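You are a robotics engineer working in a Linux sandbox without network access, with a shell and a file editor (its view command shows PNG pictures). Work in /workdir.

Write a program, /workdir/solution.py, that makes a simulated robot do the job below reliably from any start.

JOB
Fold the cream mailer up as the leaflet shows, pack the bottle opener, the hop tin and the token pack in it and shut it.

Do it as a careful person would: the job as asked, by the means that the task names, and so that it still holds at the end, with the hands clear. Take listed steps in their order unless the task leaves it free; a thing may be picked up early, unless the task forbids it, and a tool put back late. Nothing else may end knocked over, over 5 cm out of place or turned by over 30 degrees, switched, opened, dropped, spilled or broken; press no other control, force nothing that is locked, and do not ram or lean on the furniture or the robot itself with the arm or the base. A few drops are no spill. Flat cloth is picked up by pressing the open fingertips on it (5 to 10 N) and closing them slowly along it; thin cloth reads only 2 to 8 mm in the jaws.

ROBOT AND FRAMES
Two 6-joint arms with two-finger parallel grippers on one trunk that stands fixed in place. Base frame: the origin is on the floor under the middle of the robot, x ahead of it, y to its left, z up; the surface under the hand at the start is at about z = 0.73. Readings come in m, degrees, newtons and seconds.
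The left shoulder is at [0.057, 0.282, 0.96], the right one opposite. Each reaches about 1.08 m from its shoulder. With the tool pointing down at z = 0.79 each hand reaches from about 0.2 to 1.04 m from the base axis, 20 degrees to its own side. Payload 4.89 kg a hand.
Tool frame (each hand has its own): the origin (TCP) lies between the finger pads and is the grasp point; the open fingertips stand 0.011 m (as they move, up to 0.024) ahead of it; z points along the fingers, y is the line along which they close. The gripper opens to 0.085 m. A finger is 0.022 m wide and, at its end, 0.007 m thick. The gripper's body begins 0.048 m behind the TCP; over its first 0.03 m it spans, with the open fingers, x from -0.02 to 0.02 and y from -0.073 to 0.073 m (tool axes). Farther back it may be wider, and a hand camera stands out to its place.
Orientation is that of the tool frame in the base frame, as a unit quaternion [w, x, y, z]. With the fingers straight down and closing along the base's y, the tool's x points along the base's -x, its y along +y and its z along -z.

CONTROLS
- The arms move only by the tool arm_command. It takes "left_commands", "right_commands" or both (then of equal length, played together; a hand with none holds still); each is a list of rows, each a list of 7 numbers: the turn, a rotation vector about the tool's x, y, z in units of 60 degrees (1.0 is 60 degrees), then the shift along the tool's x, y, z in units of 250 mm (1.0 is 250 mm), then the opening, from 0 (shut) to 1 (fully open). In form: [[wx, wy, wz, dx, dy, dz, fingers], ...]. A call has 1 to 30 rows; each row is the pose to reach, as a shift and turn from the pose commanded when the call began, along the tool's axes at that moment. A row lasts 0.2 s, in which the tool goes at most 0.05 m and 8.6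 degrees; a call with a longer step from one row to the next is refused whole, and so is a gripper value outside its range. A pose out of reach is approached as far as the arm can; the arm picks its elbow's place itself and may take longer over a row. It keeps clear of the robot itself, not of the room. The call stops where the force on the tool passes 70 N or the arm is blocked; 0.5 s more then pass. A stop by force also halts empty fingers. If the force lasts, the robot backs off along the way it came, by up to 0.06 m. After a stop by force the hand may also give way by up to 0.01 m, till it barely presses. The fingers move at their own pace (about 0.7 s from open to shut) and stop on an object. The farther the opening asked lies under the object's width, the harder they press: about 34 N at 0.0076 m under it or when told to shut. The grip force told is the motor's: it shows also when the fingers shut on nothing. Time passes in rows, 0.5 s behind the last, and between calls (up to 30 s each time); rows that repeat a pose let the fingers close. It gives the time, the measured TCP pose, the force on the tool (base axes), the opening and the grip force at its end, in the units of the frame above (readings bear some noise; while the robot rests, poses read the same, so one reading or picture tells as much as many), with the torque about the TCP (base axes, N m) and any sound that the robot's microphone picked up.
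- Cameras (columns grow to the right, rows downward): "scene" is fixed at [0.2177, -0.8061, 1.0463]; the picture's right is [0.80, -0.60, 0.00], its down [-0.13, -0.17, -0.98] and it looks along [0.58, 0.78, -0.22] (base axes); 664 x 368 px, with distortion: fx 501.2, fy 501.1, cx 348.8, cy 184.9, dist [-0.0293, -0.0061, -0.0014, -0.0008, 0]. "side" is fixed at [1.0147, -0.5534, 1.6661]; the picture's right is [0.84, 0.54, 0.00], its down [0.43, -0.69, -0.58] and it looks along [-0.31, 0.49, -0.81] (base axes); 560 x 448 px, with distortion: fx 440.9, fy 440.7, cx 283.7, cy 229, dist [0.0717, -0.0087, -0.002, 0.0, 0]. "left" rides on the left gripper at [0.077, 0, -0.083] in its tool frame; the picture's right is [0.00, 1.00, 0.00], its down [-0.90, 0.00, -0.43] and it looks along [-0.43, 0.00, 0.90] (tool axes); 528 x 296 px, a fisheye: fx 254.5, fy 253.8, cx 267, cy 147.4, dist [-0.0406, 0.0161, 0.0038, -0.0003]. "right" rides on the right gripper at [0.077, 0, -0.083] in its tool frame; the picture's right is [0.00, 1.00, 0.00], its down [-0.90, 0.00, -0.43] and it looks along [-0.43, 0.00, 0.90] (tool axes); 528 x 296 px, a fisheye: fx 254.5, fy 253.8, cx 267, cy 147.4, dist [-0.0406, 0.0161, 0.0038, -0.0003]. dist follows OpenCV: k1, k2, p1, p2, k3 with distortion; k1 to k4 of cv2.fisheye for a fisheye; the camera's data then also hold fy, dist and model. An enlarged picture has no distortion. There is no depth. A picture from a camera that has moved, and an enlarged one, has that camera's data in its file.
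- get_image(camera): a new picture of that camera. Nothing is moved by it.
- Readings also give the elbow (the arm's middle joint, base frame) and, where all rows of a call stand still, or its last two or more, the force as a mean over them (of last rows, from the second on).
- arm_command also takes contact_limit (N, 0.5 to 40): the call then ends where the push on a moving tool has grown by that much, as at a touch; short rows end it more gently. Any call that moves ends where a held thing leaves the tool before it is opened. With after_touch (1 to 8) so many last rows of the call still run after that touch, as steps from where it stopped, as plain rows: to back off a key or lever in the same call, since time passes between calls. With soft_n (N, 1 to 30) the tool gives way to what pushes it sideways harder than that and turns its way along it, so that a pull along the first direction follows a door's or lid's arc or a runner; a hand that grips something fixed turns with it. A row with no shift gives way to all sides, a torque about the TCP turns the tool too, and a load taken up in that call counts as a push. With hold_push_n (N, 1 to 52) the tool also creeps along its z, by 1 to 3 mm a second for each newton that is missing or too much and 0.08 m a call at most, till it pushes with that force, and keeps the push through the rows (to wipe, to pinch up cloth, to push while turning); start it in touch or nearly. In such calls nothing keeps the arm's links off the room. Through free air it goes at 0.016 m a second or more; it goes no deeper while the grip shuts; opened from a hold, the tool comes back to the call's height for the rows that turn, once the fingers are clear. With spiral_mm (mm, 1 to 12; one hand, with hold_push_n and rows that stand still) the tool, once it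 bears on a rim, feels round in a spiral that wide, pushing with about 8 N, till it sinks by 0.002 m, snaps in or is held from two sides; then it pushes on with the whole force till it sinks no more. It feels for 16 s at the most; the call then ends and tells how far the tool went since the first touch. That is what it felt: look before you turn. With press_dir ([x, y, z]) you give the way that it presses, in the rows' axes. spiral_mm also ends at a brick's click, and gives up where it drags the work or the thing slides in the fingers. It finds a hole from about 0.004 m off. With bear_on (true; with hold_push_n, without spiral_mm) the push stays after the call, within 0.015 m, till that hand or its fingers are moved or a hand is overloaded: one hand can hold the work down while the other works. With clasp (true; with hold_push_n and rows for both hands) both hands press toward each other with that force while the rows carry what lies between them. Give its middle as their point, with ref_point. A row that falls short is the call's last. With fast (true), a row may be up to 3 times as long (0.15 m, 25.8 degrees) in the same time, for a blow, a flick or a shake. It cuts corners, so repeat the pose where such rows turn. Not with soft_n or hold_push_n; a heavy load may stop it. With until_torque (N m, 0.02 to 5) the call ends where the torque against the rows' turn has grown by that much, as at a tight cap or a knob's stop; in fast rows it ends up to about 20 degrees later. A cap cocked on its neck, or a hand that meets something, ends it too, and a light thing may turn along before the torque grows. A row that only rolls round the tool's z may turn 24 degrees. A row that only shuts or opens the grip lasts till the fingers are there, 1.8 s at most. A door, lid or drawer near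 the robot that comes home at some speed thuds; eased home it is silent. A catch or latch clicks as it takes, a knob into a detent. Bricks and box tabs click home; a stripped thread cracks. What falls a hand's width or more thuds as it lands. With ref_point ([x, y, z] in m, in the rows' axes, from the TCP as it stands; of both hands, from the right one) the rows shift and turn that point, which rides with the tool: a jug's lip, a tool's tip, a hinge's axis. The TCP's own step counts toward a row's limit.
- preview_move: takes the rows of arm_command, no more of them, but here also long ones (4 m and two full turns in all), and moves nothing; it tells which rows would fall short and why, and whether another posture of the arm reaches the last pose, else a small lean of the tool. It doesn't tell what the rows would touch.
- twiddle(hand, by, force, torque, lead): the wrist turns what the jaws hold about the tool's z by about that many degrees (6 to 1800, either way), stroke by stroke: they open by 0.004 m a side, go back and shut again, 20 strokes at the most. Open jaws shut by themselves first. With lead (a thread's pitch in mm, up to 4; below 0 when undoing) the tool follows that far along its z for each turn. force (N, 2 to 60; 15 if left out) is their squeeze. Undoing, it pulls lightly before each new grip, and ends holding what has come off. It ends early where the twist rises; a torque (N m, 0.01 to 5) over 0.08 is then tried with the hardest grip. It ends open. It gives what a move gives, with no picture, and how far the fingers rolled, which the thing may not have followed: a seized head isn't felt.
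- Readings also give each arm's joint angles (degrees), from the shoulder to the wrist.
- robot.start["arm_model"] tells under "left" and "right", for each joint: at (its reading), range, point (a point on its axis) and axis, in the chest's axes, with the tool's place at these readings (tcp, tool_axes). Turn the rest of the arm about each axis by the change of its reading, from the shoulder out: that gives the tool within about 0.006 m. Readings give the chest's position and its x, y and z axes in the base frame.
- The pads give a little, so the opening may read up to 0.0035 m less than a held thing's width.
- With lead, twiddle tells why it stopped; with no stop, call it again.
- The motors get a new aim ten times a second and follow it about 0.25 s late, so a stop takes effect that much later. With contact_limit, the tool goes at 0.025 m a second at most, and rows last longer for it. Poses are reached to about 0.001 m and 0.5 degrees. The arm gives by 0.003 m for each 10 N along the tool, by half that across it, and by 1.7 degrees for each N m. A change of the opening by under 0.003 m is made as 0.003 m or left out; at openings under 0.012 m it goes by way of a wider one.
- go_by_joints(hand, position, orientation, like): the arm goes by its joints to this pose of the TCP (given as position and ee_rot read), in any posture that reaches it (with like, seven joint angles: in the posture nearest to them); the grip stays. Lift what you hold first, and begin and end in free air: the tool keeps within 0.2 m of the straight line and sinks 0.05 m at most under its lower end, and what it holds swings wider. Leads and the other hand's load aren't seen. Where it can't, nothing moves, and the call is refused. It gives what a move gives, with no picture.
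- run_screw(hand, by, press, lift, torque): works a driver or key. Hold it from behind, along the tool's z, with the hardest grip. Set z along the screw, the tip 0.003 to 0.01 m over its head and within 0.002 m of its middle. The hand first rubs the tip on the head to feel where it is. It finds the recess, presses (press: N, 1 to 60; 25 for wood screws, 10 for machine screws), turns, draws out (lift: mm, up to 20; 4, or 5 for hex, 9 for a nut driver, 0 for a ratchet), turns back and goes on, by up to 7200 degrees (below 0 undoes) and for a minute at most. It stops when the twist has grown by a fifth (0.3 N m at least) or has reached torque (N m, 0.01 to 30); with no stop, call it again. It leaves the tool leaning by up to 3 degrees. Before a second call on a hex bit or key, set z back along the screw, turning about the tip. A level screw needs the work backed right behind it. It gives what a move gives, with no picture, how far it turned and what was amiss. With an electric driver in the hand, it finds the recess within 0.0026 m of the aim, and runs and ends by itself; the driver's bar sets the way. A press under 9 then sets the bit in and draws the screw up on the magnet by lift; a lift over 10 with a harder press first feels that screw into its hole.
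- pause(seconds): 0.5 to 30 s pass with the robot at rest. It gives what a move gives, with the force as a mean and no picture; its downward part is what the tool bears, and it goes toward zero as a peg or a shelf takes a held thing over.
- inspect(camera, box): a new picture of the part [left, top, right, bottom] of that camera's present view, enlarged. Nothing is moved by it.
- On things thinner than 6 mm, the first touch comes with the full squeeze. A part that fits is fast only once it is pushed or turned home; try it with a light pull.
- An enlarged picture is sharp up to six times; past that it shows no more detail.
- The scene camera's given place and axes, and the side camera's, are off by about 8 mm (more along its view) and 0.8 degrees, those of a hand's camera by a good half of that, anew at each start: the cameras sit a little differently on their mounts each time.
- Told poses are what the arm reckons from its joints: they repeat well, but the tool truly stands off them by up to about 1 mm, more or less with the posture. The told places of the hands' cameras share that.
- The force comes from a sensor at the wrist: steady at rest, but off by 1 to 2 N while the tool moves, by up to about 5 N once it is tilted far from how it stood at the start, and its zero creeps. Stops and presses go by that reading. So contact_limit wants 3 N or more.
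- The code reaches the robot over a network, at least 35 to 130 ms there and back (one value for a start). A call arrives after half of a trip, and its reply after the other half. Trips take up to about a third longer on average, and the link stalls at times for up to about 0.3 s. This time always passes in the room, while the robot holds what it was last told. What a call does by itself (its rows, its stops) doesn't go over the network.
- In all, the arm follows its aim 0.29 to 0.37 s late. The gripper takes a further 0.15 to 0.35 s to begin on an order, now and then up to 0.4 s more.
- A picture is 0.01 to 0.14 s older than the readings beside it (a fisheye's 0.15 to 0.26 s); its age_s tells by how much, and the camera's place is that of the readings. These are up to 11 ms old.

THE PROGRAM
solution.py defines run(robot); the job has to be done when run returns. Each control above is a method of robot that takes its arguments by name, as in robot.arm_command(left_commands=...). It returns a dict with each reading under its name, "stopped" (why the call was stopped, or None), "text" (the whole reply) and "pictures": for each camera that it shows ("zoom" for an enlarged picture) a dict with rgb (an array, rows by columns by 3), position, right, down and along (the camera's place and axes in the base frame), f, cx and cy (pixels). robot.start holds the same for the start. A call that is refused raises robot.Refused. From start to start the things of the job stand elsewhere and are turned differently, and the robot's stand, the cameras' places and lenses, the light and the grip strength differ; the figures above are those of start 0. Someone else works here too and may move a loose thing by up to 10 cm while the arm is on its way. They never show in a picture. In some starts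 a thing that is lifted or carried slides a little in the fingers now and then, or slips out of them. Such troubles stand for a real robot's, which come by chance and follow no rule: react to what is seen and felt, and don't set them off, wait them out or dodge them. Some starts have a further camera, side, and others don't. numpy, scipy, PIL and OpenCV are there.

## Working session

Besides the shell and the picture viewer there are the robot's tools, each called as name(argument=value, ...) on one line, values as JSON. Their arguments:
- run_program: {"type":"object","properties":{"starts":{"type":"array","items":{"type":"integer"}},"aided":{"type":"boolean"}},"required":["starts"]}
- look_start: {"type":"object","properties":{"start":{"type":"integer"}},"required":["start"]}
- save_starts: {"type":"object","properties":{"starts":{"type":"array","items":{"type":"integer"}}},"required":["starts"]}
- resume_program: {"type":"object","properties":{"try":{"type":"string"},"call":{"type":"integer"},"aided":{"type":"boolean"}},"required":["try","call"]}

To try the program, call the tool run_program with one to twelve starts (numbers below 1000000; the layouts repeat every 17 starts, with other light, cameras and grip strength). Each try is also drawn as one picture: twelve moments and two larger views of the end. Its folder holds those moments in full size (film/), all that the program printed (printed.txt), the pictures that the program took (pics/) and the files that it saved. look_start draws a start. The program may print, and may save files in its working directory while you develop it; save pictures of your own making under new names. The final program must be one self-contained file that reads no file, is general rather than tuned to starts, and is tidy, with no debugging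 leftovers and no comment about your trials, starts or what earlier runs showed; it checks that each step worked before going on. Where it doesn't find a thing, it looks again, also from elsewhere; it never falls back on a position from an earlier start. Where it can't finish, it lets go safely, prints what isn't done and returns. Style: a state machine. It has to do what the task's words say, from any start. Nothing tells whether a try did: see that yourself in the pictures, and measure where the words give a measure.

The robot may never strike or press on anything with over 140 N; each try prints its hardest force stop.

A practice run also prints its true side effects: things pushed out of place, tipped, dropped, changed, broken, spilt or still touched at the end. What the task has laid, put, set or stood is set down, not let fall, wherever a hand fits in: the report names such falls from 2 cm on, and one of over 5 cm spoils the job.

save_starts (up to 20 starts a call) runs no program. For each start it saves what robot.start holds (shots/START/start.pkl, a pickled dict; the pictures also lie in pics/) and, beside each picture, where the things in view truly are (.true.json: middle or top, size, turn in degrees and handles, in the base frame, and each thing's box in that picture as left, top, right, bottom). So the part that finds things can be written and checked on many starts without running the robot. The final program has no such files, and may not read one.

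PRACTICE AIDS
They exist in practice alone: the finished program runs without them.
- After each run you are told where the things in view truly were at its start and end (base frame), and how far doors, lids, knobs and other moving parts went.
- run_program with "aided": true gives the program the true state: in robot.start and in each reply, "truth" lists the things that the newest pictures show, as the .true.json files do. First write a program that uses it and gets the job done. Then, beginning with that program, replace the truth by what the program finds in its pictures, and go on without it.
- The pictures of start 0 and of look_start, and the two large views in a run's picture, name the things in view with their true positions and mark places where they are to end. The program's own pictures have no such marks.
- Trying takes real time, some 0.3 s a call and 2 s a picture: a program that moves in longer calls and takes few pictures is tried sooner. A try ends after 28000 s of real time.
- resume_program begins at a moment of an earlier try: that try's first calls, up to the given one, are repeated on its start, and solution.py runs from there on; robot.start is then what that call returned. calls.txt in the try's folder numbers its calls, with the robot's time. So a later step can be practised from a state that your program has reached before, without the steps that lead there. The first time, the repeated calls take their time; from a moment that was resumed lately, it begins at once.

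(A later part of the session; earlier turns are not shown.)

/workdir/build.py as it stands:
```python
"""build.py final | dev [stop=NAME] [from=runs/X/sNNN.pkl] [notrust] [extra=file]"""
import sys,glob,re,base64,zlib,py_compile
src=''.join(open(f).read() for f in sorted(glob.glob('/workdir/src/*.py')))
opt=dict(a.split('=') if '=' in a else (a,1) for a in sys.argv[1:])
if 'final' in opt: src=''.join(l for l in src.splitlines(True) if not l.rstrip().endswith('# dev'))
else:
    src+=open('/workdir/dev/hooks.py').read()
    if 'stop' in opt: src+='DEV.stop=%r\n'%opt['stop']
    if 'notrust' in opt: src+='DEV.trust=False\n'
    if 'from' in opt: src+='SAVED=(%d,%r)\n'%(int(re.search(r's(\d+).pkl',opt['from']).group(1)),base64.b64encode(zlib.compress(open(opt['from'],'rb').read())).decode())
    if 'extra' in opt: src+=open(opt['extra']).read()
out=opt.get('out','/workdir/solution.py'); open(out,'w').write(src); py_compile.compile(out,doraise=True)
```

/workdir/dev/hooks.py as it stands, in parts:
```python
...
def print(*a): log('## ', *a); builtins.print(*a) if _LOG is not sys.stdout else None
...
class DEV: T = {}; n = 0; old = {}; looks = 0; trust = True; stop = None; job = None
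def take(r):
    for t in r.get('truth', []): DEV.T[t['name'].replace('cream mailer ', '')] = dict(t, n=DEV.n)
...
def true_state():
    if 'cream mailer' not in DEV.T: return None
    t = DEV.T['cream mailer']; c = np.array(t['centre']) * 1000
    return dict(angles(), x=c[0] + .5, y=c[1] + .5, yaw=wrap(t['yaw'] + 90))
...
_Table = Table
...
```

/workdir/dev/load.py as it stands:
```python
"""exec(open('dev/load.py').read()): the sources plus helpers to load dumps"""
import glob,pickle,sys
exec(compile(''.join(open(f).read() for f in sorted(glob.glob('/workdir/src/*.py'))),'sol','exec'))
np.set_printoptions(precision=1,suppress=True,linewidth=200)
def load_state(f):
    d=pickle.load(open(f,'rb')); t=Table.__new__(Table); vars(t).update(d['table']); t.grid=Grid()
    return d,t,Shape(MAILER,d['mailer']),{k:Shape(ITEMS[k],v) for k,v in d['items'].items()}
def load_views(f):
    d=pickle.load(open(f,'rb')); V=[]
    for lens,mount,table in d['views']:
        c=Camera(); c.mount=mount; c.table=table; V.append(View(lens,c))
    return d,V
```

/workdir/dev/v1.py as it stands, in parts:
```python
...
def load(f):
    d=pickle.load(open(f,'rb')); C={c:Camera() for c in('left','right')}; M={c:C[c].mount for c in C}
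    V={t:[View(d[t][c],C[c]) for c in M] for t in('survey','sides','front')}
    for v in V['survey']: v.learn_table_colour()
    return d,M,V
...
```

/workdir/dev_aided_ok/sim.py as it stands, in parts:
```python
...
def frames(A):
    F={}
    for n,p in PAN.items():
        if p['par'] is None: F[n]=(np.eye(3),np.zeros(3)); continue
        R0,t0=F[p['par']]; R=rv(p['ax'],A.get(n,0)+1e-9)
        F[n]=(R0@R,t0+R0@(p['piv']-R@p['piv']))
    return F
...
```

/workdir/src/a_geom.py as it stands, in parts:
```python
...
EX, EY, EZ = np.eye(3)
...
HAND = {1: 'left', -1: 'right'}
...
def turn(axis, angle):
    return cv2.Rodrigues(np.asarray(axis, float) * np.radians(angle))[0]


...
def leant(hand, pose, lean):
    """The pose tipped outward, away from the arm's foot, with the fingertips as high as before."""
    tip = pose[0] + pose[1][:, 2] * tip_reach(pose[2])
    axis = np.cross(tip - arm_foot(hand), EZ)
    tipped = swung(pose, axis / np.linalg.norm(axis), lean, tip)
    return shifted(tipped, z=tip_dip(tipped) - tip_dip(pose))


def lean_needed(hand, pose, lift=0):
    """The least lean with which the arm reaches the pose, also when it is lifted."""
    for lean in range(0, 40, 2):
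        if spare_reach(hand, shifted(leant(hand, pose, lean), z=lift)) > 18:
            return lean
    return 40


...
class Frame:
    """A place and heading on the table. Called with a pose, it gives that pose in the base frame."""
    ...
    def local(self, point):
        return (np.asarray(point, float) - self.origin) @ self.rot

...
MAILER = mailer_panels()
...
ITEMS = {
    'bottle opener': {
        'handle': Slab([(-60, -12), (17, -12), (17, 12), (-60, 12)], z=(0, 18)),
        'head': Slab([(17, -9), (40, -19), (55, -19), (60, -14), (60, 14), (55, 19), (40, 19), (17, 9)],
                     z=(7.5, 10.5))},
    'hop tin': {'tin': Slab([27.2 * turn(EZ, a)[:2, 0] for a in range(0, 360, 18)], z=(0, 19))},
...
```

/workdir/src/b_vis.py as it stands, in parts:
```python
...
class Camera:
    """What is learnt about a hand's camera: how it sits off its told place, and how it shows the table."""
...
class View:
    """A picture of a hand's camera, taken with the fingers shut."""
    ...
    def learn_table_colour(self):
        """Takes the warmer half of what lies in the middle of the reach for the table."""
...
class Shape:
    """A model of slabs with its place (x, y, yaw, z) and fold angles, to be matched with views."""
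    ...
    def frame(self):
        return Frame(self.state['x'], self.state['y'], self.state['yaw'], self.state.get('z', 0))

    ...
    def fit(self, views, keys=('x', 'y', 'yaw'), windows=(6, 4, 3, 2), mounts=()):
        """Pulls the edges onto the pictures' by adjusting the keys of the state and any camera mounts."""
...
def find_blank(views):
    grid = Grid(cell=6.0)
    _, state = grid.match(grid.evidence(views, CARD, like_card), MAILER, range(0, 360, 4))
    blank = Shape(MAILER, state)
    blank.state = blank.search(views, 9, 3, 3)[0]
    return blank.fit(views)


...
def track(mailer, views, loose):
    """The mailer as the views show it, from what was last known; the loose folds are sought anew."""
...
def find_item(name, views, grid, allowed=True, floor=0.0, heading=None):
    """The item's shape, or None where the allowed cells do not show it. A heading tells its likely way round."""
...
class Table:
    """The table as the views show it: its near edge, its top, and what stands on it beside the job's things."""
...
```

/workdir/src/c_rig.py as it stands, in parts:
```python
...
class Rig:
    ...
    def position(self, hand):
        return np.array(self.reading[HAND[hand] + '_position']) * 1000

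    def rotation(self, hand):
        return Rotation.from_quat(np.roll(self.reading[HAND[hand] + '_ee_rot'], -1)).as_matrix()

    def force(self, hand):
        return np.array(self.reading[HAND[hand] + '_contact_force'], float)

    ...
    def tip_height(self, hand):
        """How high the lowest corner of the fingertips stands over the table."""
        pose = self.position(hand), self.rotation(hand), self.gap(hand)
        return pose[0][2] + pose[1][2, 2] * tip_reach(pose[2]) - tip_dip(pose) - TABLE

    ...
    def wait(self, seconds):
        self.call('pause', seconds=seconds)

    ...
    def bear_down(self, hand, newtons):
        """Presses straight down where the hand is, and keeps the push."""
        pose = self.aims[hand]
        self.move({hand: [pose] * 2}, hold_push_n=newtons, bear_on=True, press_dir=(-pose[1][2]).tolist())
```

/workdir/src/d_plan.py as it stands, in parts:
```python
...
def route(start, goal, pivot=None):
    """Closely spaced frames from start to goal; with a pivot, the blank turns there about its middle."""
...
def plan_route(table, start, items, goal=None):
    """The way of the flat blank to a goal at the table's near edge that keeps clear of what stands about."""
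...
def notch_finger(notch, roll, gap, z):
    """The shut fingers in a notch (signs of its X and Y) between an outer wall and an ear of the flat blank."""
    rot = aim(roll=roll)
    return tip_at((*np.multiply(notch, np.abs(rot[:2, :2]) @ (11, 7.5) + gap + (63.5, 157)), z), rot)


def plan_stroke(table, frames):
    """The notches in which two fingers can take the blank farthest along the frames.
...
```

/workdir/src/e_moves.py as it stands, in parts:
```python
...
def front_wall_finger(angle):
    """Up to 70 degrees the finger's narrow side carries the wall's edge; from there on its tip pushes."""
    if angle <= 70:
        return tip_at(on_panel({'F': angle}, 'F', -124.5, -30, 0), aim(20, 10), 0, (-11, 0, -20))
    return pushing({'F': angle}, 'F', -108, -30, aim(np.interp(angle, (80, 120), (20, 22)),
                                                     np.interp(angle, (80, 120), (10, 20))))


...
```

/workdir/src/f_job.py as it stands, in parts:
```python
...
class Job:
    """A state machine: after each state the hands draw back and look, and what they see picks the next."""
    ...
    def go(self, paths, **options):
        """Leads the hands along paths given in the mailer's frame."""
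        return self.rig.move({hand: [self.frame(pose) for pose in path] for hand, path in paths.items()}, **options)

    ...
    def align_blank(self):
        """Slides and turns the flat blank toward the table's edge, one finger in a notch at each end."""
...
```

```bash
cd /workdir && cat > dev/x_front.py <<'EOF'

def run(robot):
    job = Job(robot); rig = job.rig
    p = front_wall_finger(30)
    R = rig.rotation(-1) @ p[1].T; yaw = np.degrees(np.arctan2(R[1, 0], R[0, 0]))
    o = rig.position(-1) - turn(EZ, yaw) @ p[0]
    job.frame = Frame(o[0], o[1], yaw)
    def show(tag):
        r = rig.reading; T = {t['name']: t for t in r.get('truth', [])}
        builtins.print(tag, 't%.1f' % r['clock'], 'L', rig.force(1), r['left_moment'], job.frame.local(rig.position(1)), 'R', rig.force(-1), T.get('cream mailer front wall', {}).get('now'), T.get('cream mailer', {}).get('centre'))
    show('start')
    for a in (40, 50, 60, 70, 80, 90, 100, 110, 120, 128, 135, 141, 146):
        try: job.go({-1: [front_wall_finger(a)]})
        except Setback as e: builtins.print(e)
        show(a)
EOF
python3 build.py dev extra=dev/x_front.py
```

```text
(no output)
```

resume_program(try="045_start354", call=53, aided=true)

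```text
start 354: the program ran to its end; ended at 88 s after 13 calls; force stops 0; side effects: gift is still touched; gift front is still touched; picture: runs/046_start354/film.png
truly, at the start (base frame, m): cream mailer middle [0.745, 0.015, 0.731], turned -128.0 degrees; bottle opener middle [0.691, 0.363, 0.739], turned 135.0 degrees; cream mailer inside top [0.748, 0.013, 0.733], turned -128.0 degrees; hop tin middle [0.604, 0.194, 0.739], turned -126.0 degrees; token pack middle [0.815, -0.507, 0.739], turned -147.0 degrees; cream mailer right inner wall middle [0.62, -0.146, 0.731], turned to 0.0 degrees (shut 90.0, open 0.0); cream mailer right wall top middle [0.641, -0.119, 0.731], turned to 0.0 degrees (shut 90.0, open 0.0); cream mailer left front ear middle [0.75, 0.172, 0.731], turned to -0.0 degrees (shut 90.0, open 0.0); cream mailer right back ear middle [0.74, -0.141, 0.731], turned to 0.0 degrees (shut 90.0, open 0.0); cream mailer right outer wall middle [0.663, -0.092, 0.731], turned to 0.0 degrees (shut 90.0, open 0.0); cream mailer right lid wing middle [0.822, -0.189, 0.731], turned to 0.0 degrees (shut 90.0, open 0.0); cream mailer front wall middle [0.671, 0.072, 0.731], turned to 0.0 degrees (shut 90.0, open 0.0); cream mailer left outer wall middle [0.827, 0.122, 0.731], turned to 0.0 degrees (shut 90.0, open 0.0); cream mailer left wall top middle [0.849, 0.15, 0.731], turned to 0.0 degrees (shut 90.0, open 0.0); cream mailer right front ear middle [0.595, -0.03, 0.731], turned to -0.0 degrees (shut 90.0, open 0.0); cream mailer left inner wall middle [0.869, 0.177, 0.731], turned to 0.0 degrees (shut 90.0, open 0.0)
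truly, at the end (base frame, m): cream mailer middle [0.588, -0.086, 0.731], turned -91.0 degrees; bottle opener middle [0.691, 0.363, 0.739], turned 135.0 degrees; cream mailer inside top [0.592, -0.086, 0.733], turned -91.0 degrees; hop tin middle [0.562, 0.391, 0.739], turned -126.0 degrees; token pack middle [0.815, -0.507, 0.739], turned -147.0 degrees; cream mailer front wall middle [0.55, -0.085, 0.751], turned to 140.7 degrees (shut 90.0, open 0.0); cream mailer back wall middle [0.681, -0.088, 0.731], turned to 0.0 degrees (shut 90.0, open 0.0); cream mailer right front ear middle [0.543, -0.212, 0.755], turned to -11.6 degrees (shut 90.0, open 0.0); cream mailer left outer wall middle [0.59, 0.049, 0.732], turned to 0.0 degrees (shut 90.0, open 0.0); cream mailer right outer wall middle [0.585, -0.221, 0.731], turned to 0.0 degrees (shut 90.0, open 0.0); cream mailer left front ear middle [0.549, 0.041, 0.755], turned to -11.6 degrees (shut 90.0, open 0.0); cream mailer left back ear middle [0.682, 0.039, 0.732], turned to 0.0 degrees (shut 90.0, open 0.0); cream mailer right wall top middle [0.584, -0.256, 0.732], turned to 0.0 degrees (shut 90.0, open 0.0); cream mailer left wall top middle [0.591, 0.084, 0.732], turned to 0.0 degrees (shut 90.0, open 0.0); cream mailer lid middle [0.772, -0.09, 0.732], turned to -0.0 degrees (shut 90.0, open 0.0); cream mailer right back ear middle [0.676, -0.216, 0.732], turned to 0.0 degrees (shut 90.0, open 0.0)
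truly, parts that move: cream mailer right inner wall turns from 90 (shut) to 0 (open) degrees: 0 at the start, 0 to 0 on the way, 0 at the end; cream mailer right wall top turns from 90 (shut) to 0 (open) degrees: 0 at the start, 0 to 0 on the way, 0 at the end; cream mailer left front ear turns from 90 (shut) to 0 (open) degrees: -0 at the start, -11.6 to -0 on the way, -11.6 at the end; cream mailer right back ear turns from 90 (shut) to 0 (open) degrees: 0 at the start, 0 to 0 on the way, 0 at the end; cream mailer right outer wall turns from 90 (shut) to 0 (open) degrees: 0 at the start, 0 to 0.1 on the way, 0 at the end; cream mailer right lid wing turns from 90 (shut) to 0 (open) degrees: 0 at the start, 0 to 0.1 on the way, 0.1 at the end; cream mailer front wall turns from 90 (shut) to 0 (open) degrees: 0 at the start, -0.4 to 140.7 on the way, 140.7 at the end; cream mailer left outer wall turns from 90 (shut) to 0 (open) degrees: 0 at the start, 0 to 0.1 on the way, 0 at the end
start t75.4 L [-4.6  2.  26.6] [-0.01, 0.06, 0.01] [23.7 20.8 24.4] R [-3.6 -1.2 -2.8] 29.5 [0.586, -0.086, 0.731]
40 t76.4 L [-4.7  2.1 26.7] [-0.06, 0.03, 0.01] [23.8 20.8 24.4] R [-2.9  0.4 -2.5] 39.4 [0.586, -0.086, 0.731]
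50 t77.4 L [-4.3  1.9 26.8] [-0.03, 0.05, 0.01] [23.8 20.8 24.4] R [-3.1  0.1 -1.8] 50.6 [0.586, -0.086, 0.731]
60 t78.4 L [-4.2  1.8 26.6] [-0.04, 0.04, 0.01] [23.9 20.8 24.4] R [-3.1  0.1 -1.5] 60.2 [0.587, -0.086, 0.731]
70 t79.4 L [-3.7  1.7 26.2] [-0.04, 0.06, 0.0] [23.9 20.8 24.4] R [-4.9 -0.6 -2.1] 69.8 [0.587, -0.086, 0.731]
80 t80.4 L [-2.2  1.5 26.1] [-0.14, 0.02, 0.06] [24.7 20.7 24.4] R [-4.3  0.9  0.6] 77.9 [0.587, -0.086, 0.731]
90 t81.4 L [-2.2  1.2 26.1] [-0.09, 0.03, 0.04] [24.8 20.7 24.4] R [-4.5  1.7  1.1] 89.0 [0.587, -0.086, 0.731]
100 t82.4 L [-1.4  0.9 25.6] [-0.09, 0.02, 0.02] [24.8 20.7 24.4] R [-4.8  0.6  1.4] 98.6 [0.587, -0.086, 0.731]
110 t83.4 L [-1.8  1.2 26.1] [-0.08, 0.01, 0.01] [24.8 20.7 24.4] R [-4.3  0.1  1.2] 107.6 [0.587, -0.086, 0.731]
120 t84.4 L [-1.5  1.1 25.7] [-0.13, 0.04, 0.0] [24.8 20.7 24.4] R [-4.4  1.2  2. ] 117.6 [0.587, -0.086, 0.731]
128 t85.4 L [-1.6  1.4 26.1] [-0.12, 0.01, 0.0] [24.8 20.7 24.4] R [-4.4 -0.1  2.4] 126.0 [0.587, -0.086, 0.731]
135 t86.4 L [-1.5  1.2 25.8] [-0.11, 0.04, -0.01] [24.9 20.7 24.4] R [-4.2  0.1  2.9] 132.4 [0.587, -0.086, 0.731]
141 t87.4 L [-1.5  1.3 25.6] [-0.13, -0.01, 0.0] [24.9 20.7 24.4] R [-7.3 -0.6  4.2] 136.8 [0.587, -0.086, 0.731]
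146 t88.4 L [-1.3  1.1 25.4] [-0.11, -0.01, 0.01] [24.9 20.7 24.4] R [-9.3  0.   5.3] 140.7 [0.588, -0.086, 0.731]
```

```bash
cd /workdir && cat > dev/x_front.py <<'EOF'

def run(robot):
    job = Job(robot); rig = job.rig
    p = front_wall_finger(30)
    R = rig.rotation(-1) @ p[1].T; yaw = np.degrees(np.arctan2(R[1, 0], R[0, 0]))
    o = rig.position(-1) - turn(EZ, yaw) @ p[0]
    job.frame = Frame(o[0], o[1], yaw)
    def show(tag):
        r = rig.reading; T = {t['name']: t for t in r.get('truth', [])}
        builtins.print(tag, 't%.1f' % r['clock'], 'L', rig.force(1), job.frame.local(rig.position(1)), 'R', rig.force(-1), T.get('cream mailer front wall', {}).get('now'), T.get('cream mailer', {}).get('centre'))
    A = (40, 50, 60, 70, 80, 90, 100, 110, 120, 128, 135, 141, 146, 146)
    for k in range(8):
        for way in (A, A[::-1]):
            try: job.go({-1: [front_wall_finger(a) for a in way]})
            except Setback as e:
                builtins.print(rig.reading['text'][:700] if k < 1 else str(e)[:30]); show('stop'); rig.bear_down(1, 27); rig.wait(1); show('again')
        show(k)
EOF
python3 build.py dev extra=dev/x_front.py
```

```text
(no output)
```

resume_program(try="045_start354", call=53, aided=true)

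```text
start 354: the program ran to its end; ended at 133 s after 16 calls; force stops 0; side effects: gift is still touched; picture: runs/047_start354/film.png
truly, at the start (base frame, m): cream mailer middle [0.745, 0.015, 0.731], turned -128.0 degrees; bottle opener middle [0.691, 0.363, 0.739], turned 135.0 degrees; cream mailer inside top [0.748, 0.013, 0.733], turned -128.0 degrees; hop tin middle [0.604, 0.194, 0.739], turned -126.0 degrees; token pack middle [0.815, -0.507, 0.739], turned -147.0 degrees; cream mailer right inner wall middle [0.62, -0.146, 0.731], turned to 0.0 degrees (shut 90.0, open 0.0); cream mailer right wall top middle [0.641, -0.119, 0.731], turned to 0.0 degrees (shut 90.0, open 0.0); cream mailer left front ear middle [0.75, 0.172, 0.731], turned to -0.0 degrees (shut 90.0, open 0.0); cream mailer right back ear middle [0.74, -0.141, 0.731], turned to 0.0 degrees (shut 90.0, open 0.0); cream mailer right outer wall middle [0.663, -0.092, 0.731], turned to 0.0 degrees (shut 90.0, open 0.0); cream mailer right lid wing middle [0.822, -0.189, 0.731], turned to 0.0 degrees (shut 90.0, open 0.0); cream mailer front wall middle [0.671, 0.072, 0.731], turned to 0.0 degrees (shut 90.0, open 0.0); cream mailer left outer wall middle [0.827, 0.122, 0.731], turned to 0.0 degrees (shut 90.0, open 0.0); cream mailer left wall top middle [0.849, 0.15, 0.731], turned to 0.0 degrees (shut 90.0, open 0.0); cream mailer right front ear middle [0.595, -0.03, 0.731], turned to -0.0 degrees (shut 90.0, open 0.0); cream mailer left inner wall middle [0.869, 0.177, 0.731], turned to 0.0 degrees (shut 90.0, open 0.0)
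truly, at the end (base frame, m): cream mailer middle [0.59, -0.087, 0.731], turned -91.0 degrees; bottle opener middle [0.691, 0.363, 0.739], turned 135.0 degrees; cream mailer inside top [0.594, -0.087, 0.733], turned -91.0 degrees; hop tin middle [0.562, 0.391, 0.739], turned -126.0 degrees; token pack middle [0.815, -0.507, 0.739], turned -147.0 degrees; cream mailer front wall middle [0.526, -0.086, 0.763], turned to 85.4 degrees (shut 90.0, open 0.0); cream mailer back wall middle [0.683, -0.088, 0.732], turned to 0.0 degrees (shut 90.0, open 0.0); cream mailer right front ear middle [0.52, -0.213, 0.761], turned to -8.7 degrees (shut 90.0, open 0.0); cream mailer left outer wall middle [0.591, 0.048, 0.732], turned to 0.6 degrees (shut 90.0, open 0.0); cream mailer left back ear middle [0.683, 0.04, 0.732], turned to 0.0 degrees (shut 90.0, open 0.0); cream mailer left front ear middle [0.523, 0.041, 0.761], turned to -8.7 degrees (shut 90.0, open 0.0); cream mailer left wall top middle [0.592, 0.083, 0.732], turned to -0.0 degrees (shut 90.0, open 0.0); cream mailer right outer wall middle [0.588, -0.221, 0.732], turned to 0.3 degrees (shut 90.0, open 0.0); cream mailer lid middle [0.774, -0.089, 0.732], turned to -0.0 degrees (shut 90.0, open 0.0); cream mailer right back ear middle [0.68, -0.215, 0.732], turned to 0.2 degrees (shut 90.0, open 0.0); cream mailer left inner wall middle [0.592, 0.118, 0.733], turned to -0.0 degrees (shut 90.0, open 0.0)
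truly, parts that move: cream mailer right inner wall turns from 90 (shut) to 0 (open) degrees: 0 at the start, 0 to 0 on the way, 0 at the end; cream mailer right wall top turns from 90 (shut) to 0 (open) degrees: 0 at the start, 0 to 0 on the way, -0 at the end; cream mailer left front ear turns from 90 (shut) to 0 (open) degrees: -0 at the start, -20.8 to -0 on the way, -8.7 at the end; cream mailer right back ear turns from 90 (shut) to 0 (open) degrees: 0 at the start, 0 to 0.2 on the way, 0.2 at the end; cream mailer right outer wall turns from 90 (shut) to 0 (open) degrees: 0 at the start, 0 to 0.3 on the way, 0.3 at the end; cream mailer right lid wing turns from 90 (shut) to 0 (open) degrees: 0 at the start, 0 to 0 on the way, 0 at the end; cream mailer front wall turns from 90 (shut) to 0 (open) degrees: 0 at the start, 0 to 144.2 on the way, 85.4 at the end; cream mailer left outer wall turns from 90 (shut) to 0 (open) degrees: 0 at the start, 0 to 0.7 on the way, 0.6 at the end
0 t82.6 L [-2.   1.2 26. ] [24.8 20.7 24.4] R [-0.3  0.1  1.4] 74.5 [0.587, -0.086, 0.731]
1 t89.8 L [-0.9  1.4 25.9] [25.4 20.7 24.4] R [-0.1  0.3  1.8] 79.6 [0.589, -0.086, 0.731]
2 t97.0 L [-0.1  1.1 25.8] [25.6 20.7 24.4] R [ 0.  -0.4  1.1] 82.2 [0.589, -0.086, 0.731]
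3 t104.4 L [-0.1  0.7 26. ] [25.6 20.6 24.4] R [ 0.3 -0.9  1.6] 83.6 [0.589, -0.086, 0.731]
4 t111.6 L [ 0.3  0.9 26. ] [25.7 20.6 24.4] R [ 0.1 -0.4  1.6] 84.4 [0.589, -0.086, 0.731]
5 t118.8 L [ 0.3  0.9 25.8] [25.7 20.6 24.4] R [-0.5  0.   1.4] 85.0 [0.589, -0.086, 0.731]
6 t126.0 L [ 0.2  0.8 25.8] [25.8 20.6 24.4] R [ 0.3 -0.6  1.6] 85.2 [0.589, -0.086, 0.731]
7 t133.1 L [ 0.3  0.8 25.7] [25.8 20.6 24.4] R [-0.3 -0.6  1.5] 85.4 [0.59, -0.087, 0.731]
```

```bash
cd /workdir && cat > dev/pics.py <<'EOF'
"""exec after load.py: views from the saved pictures of an unaided try"""
import json,os
def pics(run):
    out=[]
    for f in sorted(glob.glob('/workdir/runs/%s/pics/*.png'%run)):
        n,c=os.path.basename(f)[:-4].split('_')
        if c in('left','right') and n!='000':
            d=json.load(open(f[:-4]+'.json')); d['rgb']=cv2.imread(f)[...,::-1].copy(); d['n']=int(n); d['hand']=1 if c=='left' else -1; out.append(d)
    return out
def surveyed(run):
    P=pics(run); cams={h:Camera() for h in HAND}; V=[View(p,cams[p['hand']]) for p in P[:6]]
    for v in V[:2]: v.learn_table_colour()
    b=find_blank(V[:4]); b.fit(V,windows=(9,7,5,3,2,2),mounts=[c.mount for c in cams.values()])
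    t=Table(V,b); b.state.update({n:0.0 for n in MAILER if n!='base'})
    return P,cams,V,b,t
EOF
cat > /tmp/a.py <<'EOF'
exec(open('dev/load.py').read()); exec(open('dev/pics.py').read())
P,cams,V,b,t=surveyed('045_start357')
print(b.frame.x,b.frame.y,b.frame.yaw,t.edge,t.right,t.left)
items={n:find_item(n,V,t.grid,t.top&~t.obstacles) for n in ITEMS}
goal=None
for k in range(6,len(P)-1,2):
    v=[View(p,cams[p['hand']]) for p in P[k:k+2]]
    if (k-6)%4==0:
        b=track(b,v,[]); r=plan_route(t,b.frame,items.values(),goal); goal=r[-1]
        fr,no,roll=plan_stroke(t,r)
        print(P[k]['n'],'%.0f %.0f %.0f'%(b.frame.x,b.frame.y,b.frame.yaw),'goal %.0f %.0f'%(goal.x,goal.y),len(r),len(fr),no,roll,'-> %.0f %.0f %.0f'%(fr[-1].x,fr[-1].y,fr[-1].yaw))
EOF
python3 /tmp/a.py; grep "===\|TRACK\|align_blank:118[68]" runs/042_start340/log.txt | cut -c1-100 | head -24
```

```text
804.4745417565422 -90.03020203378185 132.59216480884115 500.0 -630.0 570.0
13 805 -90 133 goal 586 -92 30 12 {1: (1, -1), -1: (-1, 1)} 90 -> 697 -146 86
27 780 -111 125 goal 586 -92 27 9 {1: (1, -1), -1: (-1, 1)} 90 -> 699 -146 89
42 771 -114 121 goal 586 -92 27 9 {1: (1, -1), -1: (-1, 1)} 90 -> 696 -146 86
57 764 -113 116 goal 586 -92 26 8 {1: (1, -1), -1: (-1, 1)} 90 -> 697 -146 87
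72 757 -111 112 goal 586 -92 25 7 {1: (1, -1), -1: (-1, 1)} 90 -> 699 -146 89
87 751 -108 108 goal 586 -92 25 7 {1: (1, -1), -1: (-1, 1)} 90 -> 696 -146 86
101 746 -106 105 goal 586 -92 24 6 {1: (1, -1), -1: (-1, 1)} 90 -> 698 -146 87
115 743 -103 103 goal 586 -92 24 6 {1: (1, -1), -1: (-1, 1)} 90 -> 696 -146 86
129 741 -102 102 goal 586 -92 23 5 {1: (1, -1), -1: (-1, 1)} 90 -> 700 -146 90
143 741 -102 102 goal 586 -92 23 5 {1: (1, -1), -1: (-1, 1)} 90 -> 700 -146 90
157 741 -102 102 goal 586 -92 23 5 {1: (1, -1), -1: (-1, 1)} 90 -> 700 -146 90
170 741 -102 102 goal 586 -92 23 5 {1: (1, -1), -1: (-1, 1)} 90 -> 700 -146 90
184 741 -103 101 goal 586 -92 23 5 {1: (1, -1), -1: (-1, 1)} 90 -> 700 -146 90
197 741 -102 102 goal 586 -92 23 5 {1: (1, -1), -1: (-1, 1)} 90 -> 700 -146 90
210 738 -105 101 goal 586 -92 23 5 {1: (1, -1), -1: (-1, 1)} 90 -> 699 -146 89
=== 0 survey ()
TRACK 0.72 (0.2s)  err -1.5 -2.9 -0.6 
=== 12 align_blank ()
TRACK 0.72 (0.2s)  err -0.8 -1.9 -0.9 
20 t30 align_blank:1186 |  | 731,-156,2,108 t0 | L0,1,4 R1,-2,6 o0.0/0.0 
21 t32 align_blank:1188 |  | 731,-156,2,108 t0 | L0,0,1 R0,0,0 o0.0/0.0 
TRACK 0.75 (2.4s)  err -1.2 -2.6 -0.6 
=== 24 align_blank ()
TRACK 0.73 (0.1s)  err -0.7 -1.9 -0.8 
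32 t48 align_blank:1186 |  | 707,-156,1,96 t0 | L0,1,3 R2,-1,5 o0.0/0.0 
33 t50 align_blank:1188 |  | 707,-156,2,96 t0 | L0,0,0 R0,0,0 o0.0/0.0 
TRACK 0.73 (0.1s)  err -1.5 -1.7 -0.1 
=== 36 align_blank ()
TRACK 0.72 (0.2s)  err -1.1 -1.1 -0.3 
44 t63 align_blank:1186 |  | 701,-150,2,92 t0 | L0,0,1 R1,-1,4 o0.0/0.0 
45 t64 align_blank:1188 |  | 701,-150,2,92 t0 | L0,0,0 R0,0,0 o0.0/0.0 
TRACK 0.74 (0.1s)  err -1.4 -2.5 -0.1 
=== 48 align_blank ()
TRACK 0.71 (0.1s)  err 0.1 -1.8 0.5 
56 t82 align_blank:1186 |  | 644,-103,1,12 t0 | L0,0,0 R0,0,0 o0.0/0.0 
57 t85 align_blank:1186 |  | 589,-92,1,0 t0 | L0,0,0 R0,0,0 o0.0/0.0 
58 t86 align_blank:1188 |  | 589,-92,2,0 t0 | L0,0,0 R0,0,0 o0.0/0.0 
TRACK 0.75 (0.1s)  err -2.0 -1.9 0.2 
=== 61 raise_front_wall ()
```

```bash
cd /workdir && cat > dev/x_align.py <<'EOF'

def run(robot):
    job = DEV.job = Job(robot); rig = job.rig; take(robot.start)
    st = dict(x=739., y=-106., yaw=101.); st.update({n: 0.0 for n in MAILER if n != 'base'})
    job.mailer = Shape(MAILER, st); job.frame = job.mailer.frame
    job.table = _Table.__new__(_Table); job.table.edge = 500.
    job.route = route(job.frame, Frame(586, -92, 0), np.array([700., -92]))
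    mv = rig.move
    def move(paths, step=48, **o):
        if step != 20: r = mv(paths, step, **o); show(); return r
        rows = rig.rows(paths, 10, 8)
        for k in range(len(rows[1])):
            mv({h: rows[h][k:k + 1] for h in rows}); show()
    def show():
        builtins.print('h %.1f %.1f' % (rig.tip_height(1), rig.tip_height(-1)), rig.force(1), rig.force(-1), rig.position(1)[:2], rig.position(-1)[:2], 'lean %.0f %.0f' % tuple(np.degrees(np.arccos(-rig.rotation(h)[2, 2])) for h in HAND), {k: round(v) for k, v in true_state().items() if k in ('x', 'y', 'yaw')})
    rig.move = move
    job.align_blank()
EOF
python3 build.py dev extra=dev/x_align.py
```

```text
(no output)
```

resume_program(try="045_start357", call=180, aided=true)

```text
start 357: the program ran to its end; ended at 303 s after 22 calls; force stops 0; side effects: none; picture: runs/048_start357/film.png
truly, at the start (base frame, m): cream mailer middle [0.806, -0.091, 0.731], turned 43.0 degrees; bottle opener middle [0.862, 0.229, 0.739], turned -94.0 degrees; cream mailer inside top [0.803, -0.088, 0.733], turned 43.0 degrees; hop tin middle [0.66, 0.359, 0.739], turned -175.0 degrees; token pack middle [0.735, -0.421, 0.739], turned 179.0 degrees; cream mailer left inner wall middle [0.656, -0.229, 0.731], turned to 0.0 degrees (shut 90.0, open 0.0); cream mailer left wall top middle [0.681, -0.206, 0.731], turned to 0.0 degrees (shut 90.0, open 0.0); cream mailer left back ear middle [0.65, -0.11, 0.731], turned to 0.0 degrees (shut 90.0, open 0.0); cream mailer left outer wall middle [0.707, -0.183, 0.731], turned to 0.0 degrees (shut 90.0, open 0.0); cream mailer left lid wing middle [0.596, -0.033, 0.731], turned to 0.0 degrees (shut 90.0, open 0.0); cream mailer tuck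 flap middle [0.622, 0.109, 0.731], turned to -0.0 degrees (shut 90.0, open 0.0); cream mailer left front ear middle [0.774, -0.245, 0.731], turned to -0.0 degrees (shut 90.0, open 0.0); cream mailer back wall middle [0.743, -0.023, 0.731], turned to -0.0 degrees (shut 90.0, open 0.0); cream mailer right lid wing middle [0.766, 0.123, 0.731], turned to 0.0 degrees (shut 90.0, open 0.0); cream mailer lid middle [0.681, 0.045, 0.731], turned to -0.0 degrees (shut 90.0, open 0.0); cream mailer front wall middle [0.869, -0.16, 0.731], turned to 0.0 degrees (shut 90.0, open 0.0)
truly, at the end (base frame, m): cream mailer middle [0.702, -0.147, 0.732], turned 1.0 degrees; bottle opener middle [0.862, 0.229, 0.739], turned -94.0 degrees; cream mailer inside top [0.702, -0.143, 0.733], turned 1.0 degrees; hop tin middle [0.66, 0.359, 0.739], turned -175.0 degrees; token pack middle [0.735, -0.421, 0.739], turned 179.0 degrees; cream mailer right back ear middle [0.827, -0.052, 0.732], turned to 0.1 degrees (shut 90.0, open 0.0); cream mailer left front ear middle [0.577, -0.242, 0.732], turned to 0.0 degrees (shut 90.0, open 0.0); cream mailer left wall top middle [0.532, -0.152, 0.732], turned to 0.4 degrees (shut 90.0, open 0.0); cream mailer left inner wall middle [0.498, -0.153, 0.732], turned to 0.0 degrees (shut 90.0, open 0.0); cream mailer right wall top middle [0.872, -0.143, 0.732], turned to 0.4 degrees (shut 90.0, open 0.0); cream mailer right outer wall middle [0.837, -0.144, 0.732], turned to 0.0 degrees (shut 90.0, open 0.0); cream mailer left outer wall middle [0.567, -0.151, 0.732], turned to -0.0 degrees (shut 90.0, open 0.0); cream mailer right inner wall middle [0.906, -0.142, 0.732], turned to 0.0 degrees (shut 90.0, open 0.0); cream mailer right lid wing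 middle [0.813, 0.041, 0.732], turned to 0.0 degrees (shut 90.0, open 0.0); cream mailer left back ear middle [0.572, -0.059, 0.732], turned to 0.0 degrees (shut 90.0, open 0.0); cream mailer right front ear middle [0.832, -0.236, 0.732], turned to 0.0 degrees (shut 90.0, open 0.0)
truly, parts that move: cream mailer left inner wall turns from 90 (shut) to 0 (open) degrees: 0 at the start, -0.2 to 0 on the way, 0 at the end; cream mailer left wall top turns from 90 (shut) to 0 (open) degrees: 0 at the start, -0.1 to 0.4 on the way, 0.4 at the end; cream mailer left back ear turns from 90 (shut) to 0 (open) degrees: 0 at the start, 0 to 0 on the way, 0 at the end; cream mailer left outer wall turns from 90 (shut) to 0 (open) degrees: 0 at the start, 0 to 0.1 on the way, -0 at the end; cream mailer left lid wing turns from 90 (shut) to 0 (open) degrees: 0 at the start, 0 to 0 on the way, 0 at the end; cream mailer tuck flap turns from 90 (shut) to 0 (open) degrees: -0 at the start, -0 to -0 on the way, 0 at the end; cream mailer left front ear turns from 90 (shut) to 0 (open) degrees: -0 at the start, -0 to 0.3 on the way, 0 at the end; cream mailer back wall turns from 90 (shut) to 0 (open) degrees: -0 at the start, -0.2 to -0 on the way, 0 at the end
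h 110.9 110.2 [-0.5  0.2  0.5] [ 0.  -0.7  0.3] [891.4   2.5] [ 584.  -212.7] lean 10 0 {'x': 740, 'y': -106, 'yaw': 101}
h 12.5 11.8 [-0.3 -0.2  0.4] [ 0.7 -0.4  0.4] [887.2   4.9] [ 582.  -213.8] lean 12 0 {'x': 740, 'y': -106, 'yaw': 101}
h 3.1 2.7 [-0.3 -0.2  1. ] [ 0.1 -0.5  0.3] [887.5   4.8] [ 582.2 -214. ] lean 12 0 {'x': 740, 'y': -106, 'yaw': 101}
h 0.3 1.1 [-0.6 -0.7  2.9] [-1.6 -0.9  6.8] [887.3   5.1] [ 582.1 -214.1] lean 12 0 {'x': 740, 'y': -106, 'yaw': 101}
h 1.4 2.2 [-0.4 -0.4  0.6] [ 0.  -0.5  0.7] [887.2   5.1] [ 582.1 -214. ] lean 12 0 {'x': 740, 'y': -106, 'yaw': 101}
h 1.5 2.0 [ 0.6 -0.1  0.7] [ 0.  -0.2  0.5] [884.4  -0.3] [ 585.  -209.3] lean 12 0 {'x': 738, 'y': -106, 'yaw': 101}
h 1.4 2.1 [ 0.1 -0.1  0.6] [-0.2  0.1  0.2] [880.4  -6.6] [ 580.9 -215.8] lean 12 0 {'x': 732, 'y': -108, 'yaw': 101}
h 1.7 2.1 [0.2 0.4 1.2] [-0.4 -0.5 -0.4] [876.5 -13.5] [ 577.  -223.2] lean 12 0 {'x': 728, 'y': -114, 'yaw': 101}
h 1.9 1.8 [0.8 1.  0.8] [-0.8 -0.3  0.2] [872.3 -20.4] [ 572.2 -229. ] lean 12 0 {'x': 724, 'y': -120, 'yaw': 100}
h 1.6 1.8 [1.4 0.4 0.6] [-0.6 -0.4  0. ] [867.3 -27.2] [ 567.3 -235.5] lean 12 0 {'x': 718, 'y': -126, 'yaw': 100}
h 1.7 2.0 [1.1 1.  1. ] [-0.8 -0.7 -0.2] [862.3 -33.5] [ 563.  -242.7] lean 12 0 {'x': 714, 'y': -132, 'yaw': 100}
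h 1.9 1.7 [0.4 0.3 0.7] [ 0.3 -0.1  0. ] [858.5 -40.3] [ 557.8 -248.7] lean 12 0 {'x': 710, 'y': -138, 'yaw': 100}
h 2.3 2.1 [-0.2  1.5  3.7] [ 0.4 -0.6 -0.6] [859.  -46.2] [ 553.  -244.1] lean 12 0 {'x': 708, 'y': -140, 'yaw': 100}
h 2.2 2.1 [-1.   1.1  1.4] [ 0.4 -0.2  0. ] [860.1 -51.9] [ 547.9 -238.4] lean 12 0 {'x': 708, 'y': -142, 'yaw': 98}
h 2.3 2.5 [-0.4  0.4  2.3] [ 0.2 -0.5  0.9] [861.6 -57.5] [ 543.  -233.9] lean 12 0 {'x': 708, 'y': -144, 'yaw': 97}
h 2.5 3.6 [0.1 0.9 3. ] [ 1.4 -1.1  4. ] [862.9 -63.1] [ 538.3 -228. ] lean 12 0 {'x': 706, 'y': -146, 'yaw': 95}
h 2.5 3.7 [0.6 0.7 2.1] [ 0.7 -2.4  4.7] [863.4 -68.7] [ 533.5 -222.1] lean 12 0 {'x': 704, 'y': -146, 'yaw': 93}
h 2.3 3.4 [0.  1.4 3.4] [ 0.7 -1.8  5.7] [864.3 -74.7] [ 529.3 -217.2] lean 12 0 {'x': 702, 'y': -146, 'yaw': 92}
h 2.3 3.3 [-0.1  1.1  2.8] [ 0.8 -2.3  5.7] [864.4 -75. ] [ 529.2 -217. ] lean 12 0 {'x': 702, 'y': -146, 'yaw': 91}
h 60.8 61.1 [-0.5  0.3  0.7] [-0.3  0.3  0.2] [867.5 -72.5] [ 525.5 -219.3] lean 12 0 {'x': 702, 'y': -146, 'yaw': 91}
```

```bash
cd /workdir && cat > dev/x_align.py <<'EOF'

def stroke(job, frames, notches, roll, gap, step, z):
    rig = job.rig
    def upright(hand, place, gap, z): return place(notch_finger(notches[hand], roll, gap, z))
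    def fingers(places, gap, z):
        return {hand: [leant(hand, upright(hand, place, gap, z + table[hand]), leans[hand]) for place in places] for hand in HAND}
    leans = {hand: max(lean_needed(hand, upright(hand, place, 5, 0), 60) for place in frames) for hand in HAND}
    table = dict.fromkeys(HAND, 0); seen = frames[0]
    rig.move(fingers([seen], 5, 40)); rig.move(fingers([seen], 5, 12)); rig.move(fingers([seen], 5, 3), contact_limit=8); rig.move(fingers([seen] * 2, 5, -1))
    table = {hand: rig.tip_height(hand) for hand in HAND}
    rig.move(fingers([seen], 5, z))
    rig.move(fingers(frames + frames[-1:], gap, z), step=step)
    out = 'lean %d table %.1f %.1f h %.1f %.1f Fz %.0f %.0f' % (max(leans.values()), table[1], table[-1], rig.tip_height(1), rig.tip_height(-1), rig.force(1)[2], rig.force(-1)[2])
    rig.move({hand: fingers(frames[-1:], 4, 3)[hand] + fingers(frames[-1:], 4, 60)[hand] for hand in HAND})
    return out
def now():
    s = true_state(); return Frame(s['x'], s['y'], s['yaw'])
def run(robot):
    job = DEV.job = Job(robot); take(robot.start); N = {1: (1, -1), -1: (-1, 1)}
    def line(a, b, n): return [Frame(*p) for p in np.linspace((a.x, a.y, a.yaw), b, n)]
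    for gap, step, z in VARIANTS:
        for _ in range(3):
            f = now()
            if np.hypot(f.x - 780, f.y + 111) < 12 and abs(f.yaw - 125) < 4: break
            stroke(job, line(f, (780, -111, 125), 8), N, 90, 3, 8, 0.7)
        f = now(); fr = [p for p in route(f, Frame(586, -92, 0), np.array([700., -92])) if p.yaw > 85]
        o = stroke(job, fr, N, 90, gap, step, z); g = now()
        builtins.print((gap, step, z), 'from %.0f %.0f %.0f' % (f.x, f.y, f.yaw), 'miss %.0f %.0f %.0f' % (g.x - fr[-1].x, g.y - fr[-1].y, g.yaw - fr[-1].yaw), o)
VARIANTS = [(1, 20, 1), (3, 20, 1), (1, 8, 1), (3, 8, 1), (3, 20, .3), (3, 8, .3), (1, 20, .3), (4.5, 20, 1), (3, 12, .6), (3, 20, 0)]
EOF
python3 build.py dev extra=dev/x_align.py
```

```text
(no output)
```

resume_program(try="045_start357", call=180, aided=true)

```text
start 357: the program ran to its end; ended at 521 s after 140 calls; force stops 0; side effects: none; picture: runs/049_start357/film.png
truly, at the start (base frame, m): cream mailer middle [0.806, -0.091, 0.731], turned 43.0 degrees; bottle opener middle [0.862, 0.229, 0.739], turned -94.0 degrees; cream mailer inside top [0.803, -0.088, 0.733], turned 43.0 degrees; hop tin middle [0.66, 0.359, 0.739], turned -175.0 degrees; token pack middle [0.735, -0.421, 0.739], turned 179.0 degrees; cream mailer left inner wall middle [0.656, -0.229, 0.731], turned to 0.0 degrees (shut 90.0, open 0.0); cream mailer left wall top middle [0.681, -0.206, 0.731], turned to 0.0 degrees (shut 90.0, open 0.0); cream mailer left back ear middle [0.65, -0.11, 0.731], turned to 0.0 degrees (shut 90.0, open 0.0); cream mailer left outer wall middle [0.707, -0.183, 0.731], turned to 0.0 degrees (shut 90.0, open 0.0); cream mailer left lid wing middle [0.596, -0.033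, 0.731], turned to 0.0 degrees (shut 90.0, open 0.0); cream mailer tuck flap middle [0.622, 0.109, 0.731], turned to -0.0 degrees (shut 90.0, open 0.0); cream mailer left front ear middle [0.774, -0.245, 0.731], turned to -0.0 degrees (shut 90.0, open 0.0); cream mailer back wall middle [0.743, -0.023, 0.731], turned to -0.0 degrees (shut 90.0, open 0.0); cream mailer right lid wing middle [0.766, 0.123, 0.731], turned to 0.0 degrees (shut 90.0, open 0.0); cream mailer lid middle [0.681, 0.045, 0.731], turned to -0.0 degrees (shut 90.0, open 0.0); cream mailer front wall middle [0.869, -0.16, 0.731], turned to 0.0 degrees (shut 90.0, open 0.0)
truly, at the end (base frame, m): cream mailer middle [0.704, -0.148, 0.732], turned 1.0 degrees; bottle opener middle [0.862, 0.229, 0.739], turned -94.0 degrees; cream mailer inside top [0.704, -0.144, 0.733], turned 1.0 degrees; hop tin middle [0.66, 0.359, 0.739], turned -175.0 degrees; token pack middle [0.735, -0.421, 0.739], turned 179.0 degrees; cream mailer right back ear middle [0.831, -0.056, 0.732], turned to 0.0 degrees (shut 90.0, open 0.0); cream mailer left front ear middle [0.578, -0.241, 0.732], turned to 0.0 degrees (shut 90.0, open 0.0); cream mailer left wall top middle [0.534, -0.15, 0.732], turned to -0.2 degrees (shut 90.0, open 0.0); cream mailer left inner wall middle [0.5, -0.15, 0.732], turned to 0.2 degrees (shut 90.0, open 0.0); cream mailer right wall top middle [0.874, -0.147, 0.732], turned to 0.4 degrees (shut 90.0, open 0.0); cream mailer right outer wall middle [0.839, -0.147, 0.732], turned to -0.0 degrees (shut 90.0, open 0.0); cream mailer left outer wall middle [0.569, -0.15, 0.732], turned to 0.0 degrees (shut 90.0, open 0.0); cream mailer right inner wall middle [0.908, -0.147, 0.732], turned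 to -0.0 degrees (shut 90.0, open 0.0); cream mailer right lid wing middle [0.818, 0.038, 0.732], turned to 0.1 degrees (shut 90.0, open 0.0); cream mailer left back ear middle [0.576, -0.058, 0.732], turned to 0.0 degrees (shut 90.0, open 0.0); cream mailer back wall middle [0.703, -0.055, 0.732], turned to -0.0 degrees (shut 90.0, open 0.0)
truly, parts that move: cream mailer left inner wall turns from 90 (shut) to 0 (open) degrees: 0 at the start, 0 to 0.2 on the way, 0.2 at the end; cream mailer left wall top turns from 90 (shut) to 0 (open) degrees: 0 at the start, -0.2 to 0 on the way, -0.2 at the end; cream mailer left back ear turns from 90 (shut) to 0 (open) degrees: 0 at the start, 0 to 0 on the way, 0 at the end; cream mailer left outer wall turns from 90 (shut) to 0 (open) degrees: 0 at the start, 0 to 0 on the way, 0 at the end; cream mailer left lid wing turns from 90 (shut) to 0 (open) degrees: 0 at the start, 0 to 0 on the way, 0 at the end; cream mailer tuck flap turns from 90 (shut) to 0 (open) degrees: -0 at the start, -0 to -0 on the way, 0 at the end; cream mailer left front ear turns from 90 (shut) to 0 (open) degrees: -0 at the start, -0 to 0.3 on the way, 0 at the end; cream mailer back wall turns from 90 (shut) to 0 (open) degrees: -0 at the start, -0 to -0 on the way, -0 at the end
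(1, 20, 1) from 778 -108 123 miss 8 -12 5 lean 12 table 0.1 1.1 h 1.0 4.3 Fz 1 6
(3, 20, 1) from 786 -118 123 miss 18 -13 11 lean 12 table 0.3 1.2 h 3.0 4.1 Fz 4 7
(1, 8, 1) from 786 -118 123 miss 8 -14 6 lean 12 table 0.3 1.3 h 1.1 4.1 Fz 2 6
(3, 8, 1) from 786 -118 123 miss 10 -9 5 lean 12 table 0.2 1.3 h 0.6 4.1 Fz 0 6
(3, 20, 0.3) from 784 -118 123 miss 10 -10 6 lean 12 table 0.2 1.3 h 0.4 4.0 Fz 2 7
(3, 8, 0.3) from 786 -118 123 miss 7 -2 3 lean 12 table 0.1 1.2 h 0.6 1.3 Fz 1 0
(1, 20, 0.3) from 784 -114 123 miss 8 -11 5 lean 12 table 0.4 1.5 h 0.8 4.1 Fz 1 7
(4.5, 20, 1) from 786 -118 123 miss 19 -9 10 lean 12 table 0.4 1.1 h 3.1 3.9 Fz 4 5
(3, 12, 0.6) from 786 -116 123 miss 8 -1 2 lean 12 table 0.2 1.5 h 0.9 2.1 Fz 0 -0
(3, 20, 0) from 784 -116 123 miss 7 -1 3 lean 12 table 0.4 1.3 h 0.6 1.1 Fz 0 0
```

```bash
cd /workdir && cp final_041.py solution.py; cat dev/al.py; for r in 036 037 038 039 040; do d=$(ls -d runs/${r}_* | head -1); echo "== $r: $(ls -d runs/${r}_* | wc -l) tries"; grep -n "frames\[1:\]\|self.rig.move(fingers(\[seen\], 5, [01]" $d/solution.py | cut -c1-150; done; python3 dev/al.py '037*' | cut -c1-150 | head -40
```

```text
exec(open('/workdir/dev/load.py').read())
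for r in sys.argv[1:]:
    for dr in sorted(glob.glob('/workdir/runs/'+r)):
        L=open(dr+'/log.txt').read().split('=== '); print(dr[14:])
        for b in L:
            if 'align_blank' not in b.split('\n')[0]: continue
            n=int(b.split()[0]); d,t,m,it=load_state(dr+'/s%03d.pkl'%n); g=d['keep']['goal']
            fr=plan_route(t,m.frame,it.values(),g and Frame(*g)); st=plan_stroke(t,fr); e=(st[0] or fr)[-1]
            box=re.findall(r'\| (\S+) t\d+ \|',b)
            print('  %d from %d,%d,%d plan %d,%d,%d (%d/%d %s roll %d) got %s | %s'%(n,m.frame.x,m.frame.y,wrap(m.frame.yaw),e.x,e.y,e.yaw,len(st[0]),len(fr),st[1],st[2],box[-1:],' '.join(re.findall(r'float64\((\S{3})',b))))
== 036: 3 tries
735:            swept = room_to_fold(table, frames[1:])
1170:        self.rig.move(fingers([seen], 5, 12))
1177:        self.rig.move(fingers([seen], 5, 0.9))
1178:        if self.rig.move(fingers([seen] + frames[1:] + frames[-1:], 1.5, 0.9), contact_limit=10):
== 037: 1 tries
735:            swept = room_to_fold(table, frames[1:])
1170:        self.rig.move(fingers([seen], 5, 12))
1177:        self.rig.move(fingers([seen], 5, 0.9))
1178:        if self.rig.move(fingers([seen] + frames[1:] + frames[-1:], 1.5, 0.9), contact_limit=10):
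== 038: 1 tries
735:            swept = room_to_fold(table, frames[1:])
1170:        self.rig.move(fingers([seen], 5, 12))
1177:        self.rig.move(fingers([seen], 5, 0.9))
1178:        if self.rig.move(fingers([seen] + frames[1:] + frames[-1:], 1.5, 0.9), contact_limit=10):
== 039: 1 tries
734:            swept = room_to_fold(table, frames[1:])
1172:        self.rig.move(fingers([seen], 5, 12))
1179:        self.rig.move(fingers([seen], 5, 1))
1180:        self.rig.move(fingers([seen] + frames[1:] + frames[-1:], 1, 1), step=20)
== 040: 10 tries
735:            swept = room_to_fold(table, frames[1:])
1173:        self.rig.move(fingers([seen], 5, 12))
1180:        self.rig.move(fingers([seen], 5, 1))
1181:        self.rig.move(fingers([seen] + frames[1:] + frames[-1:], 1, 1), step=20)
037_start217
  26 from 635,-70,16 plan 536,3,0 (5/5 {1: (-1, 1), -1: (1, -1)} roll 0) got ['582,-59,2,0'] | 
```

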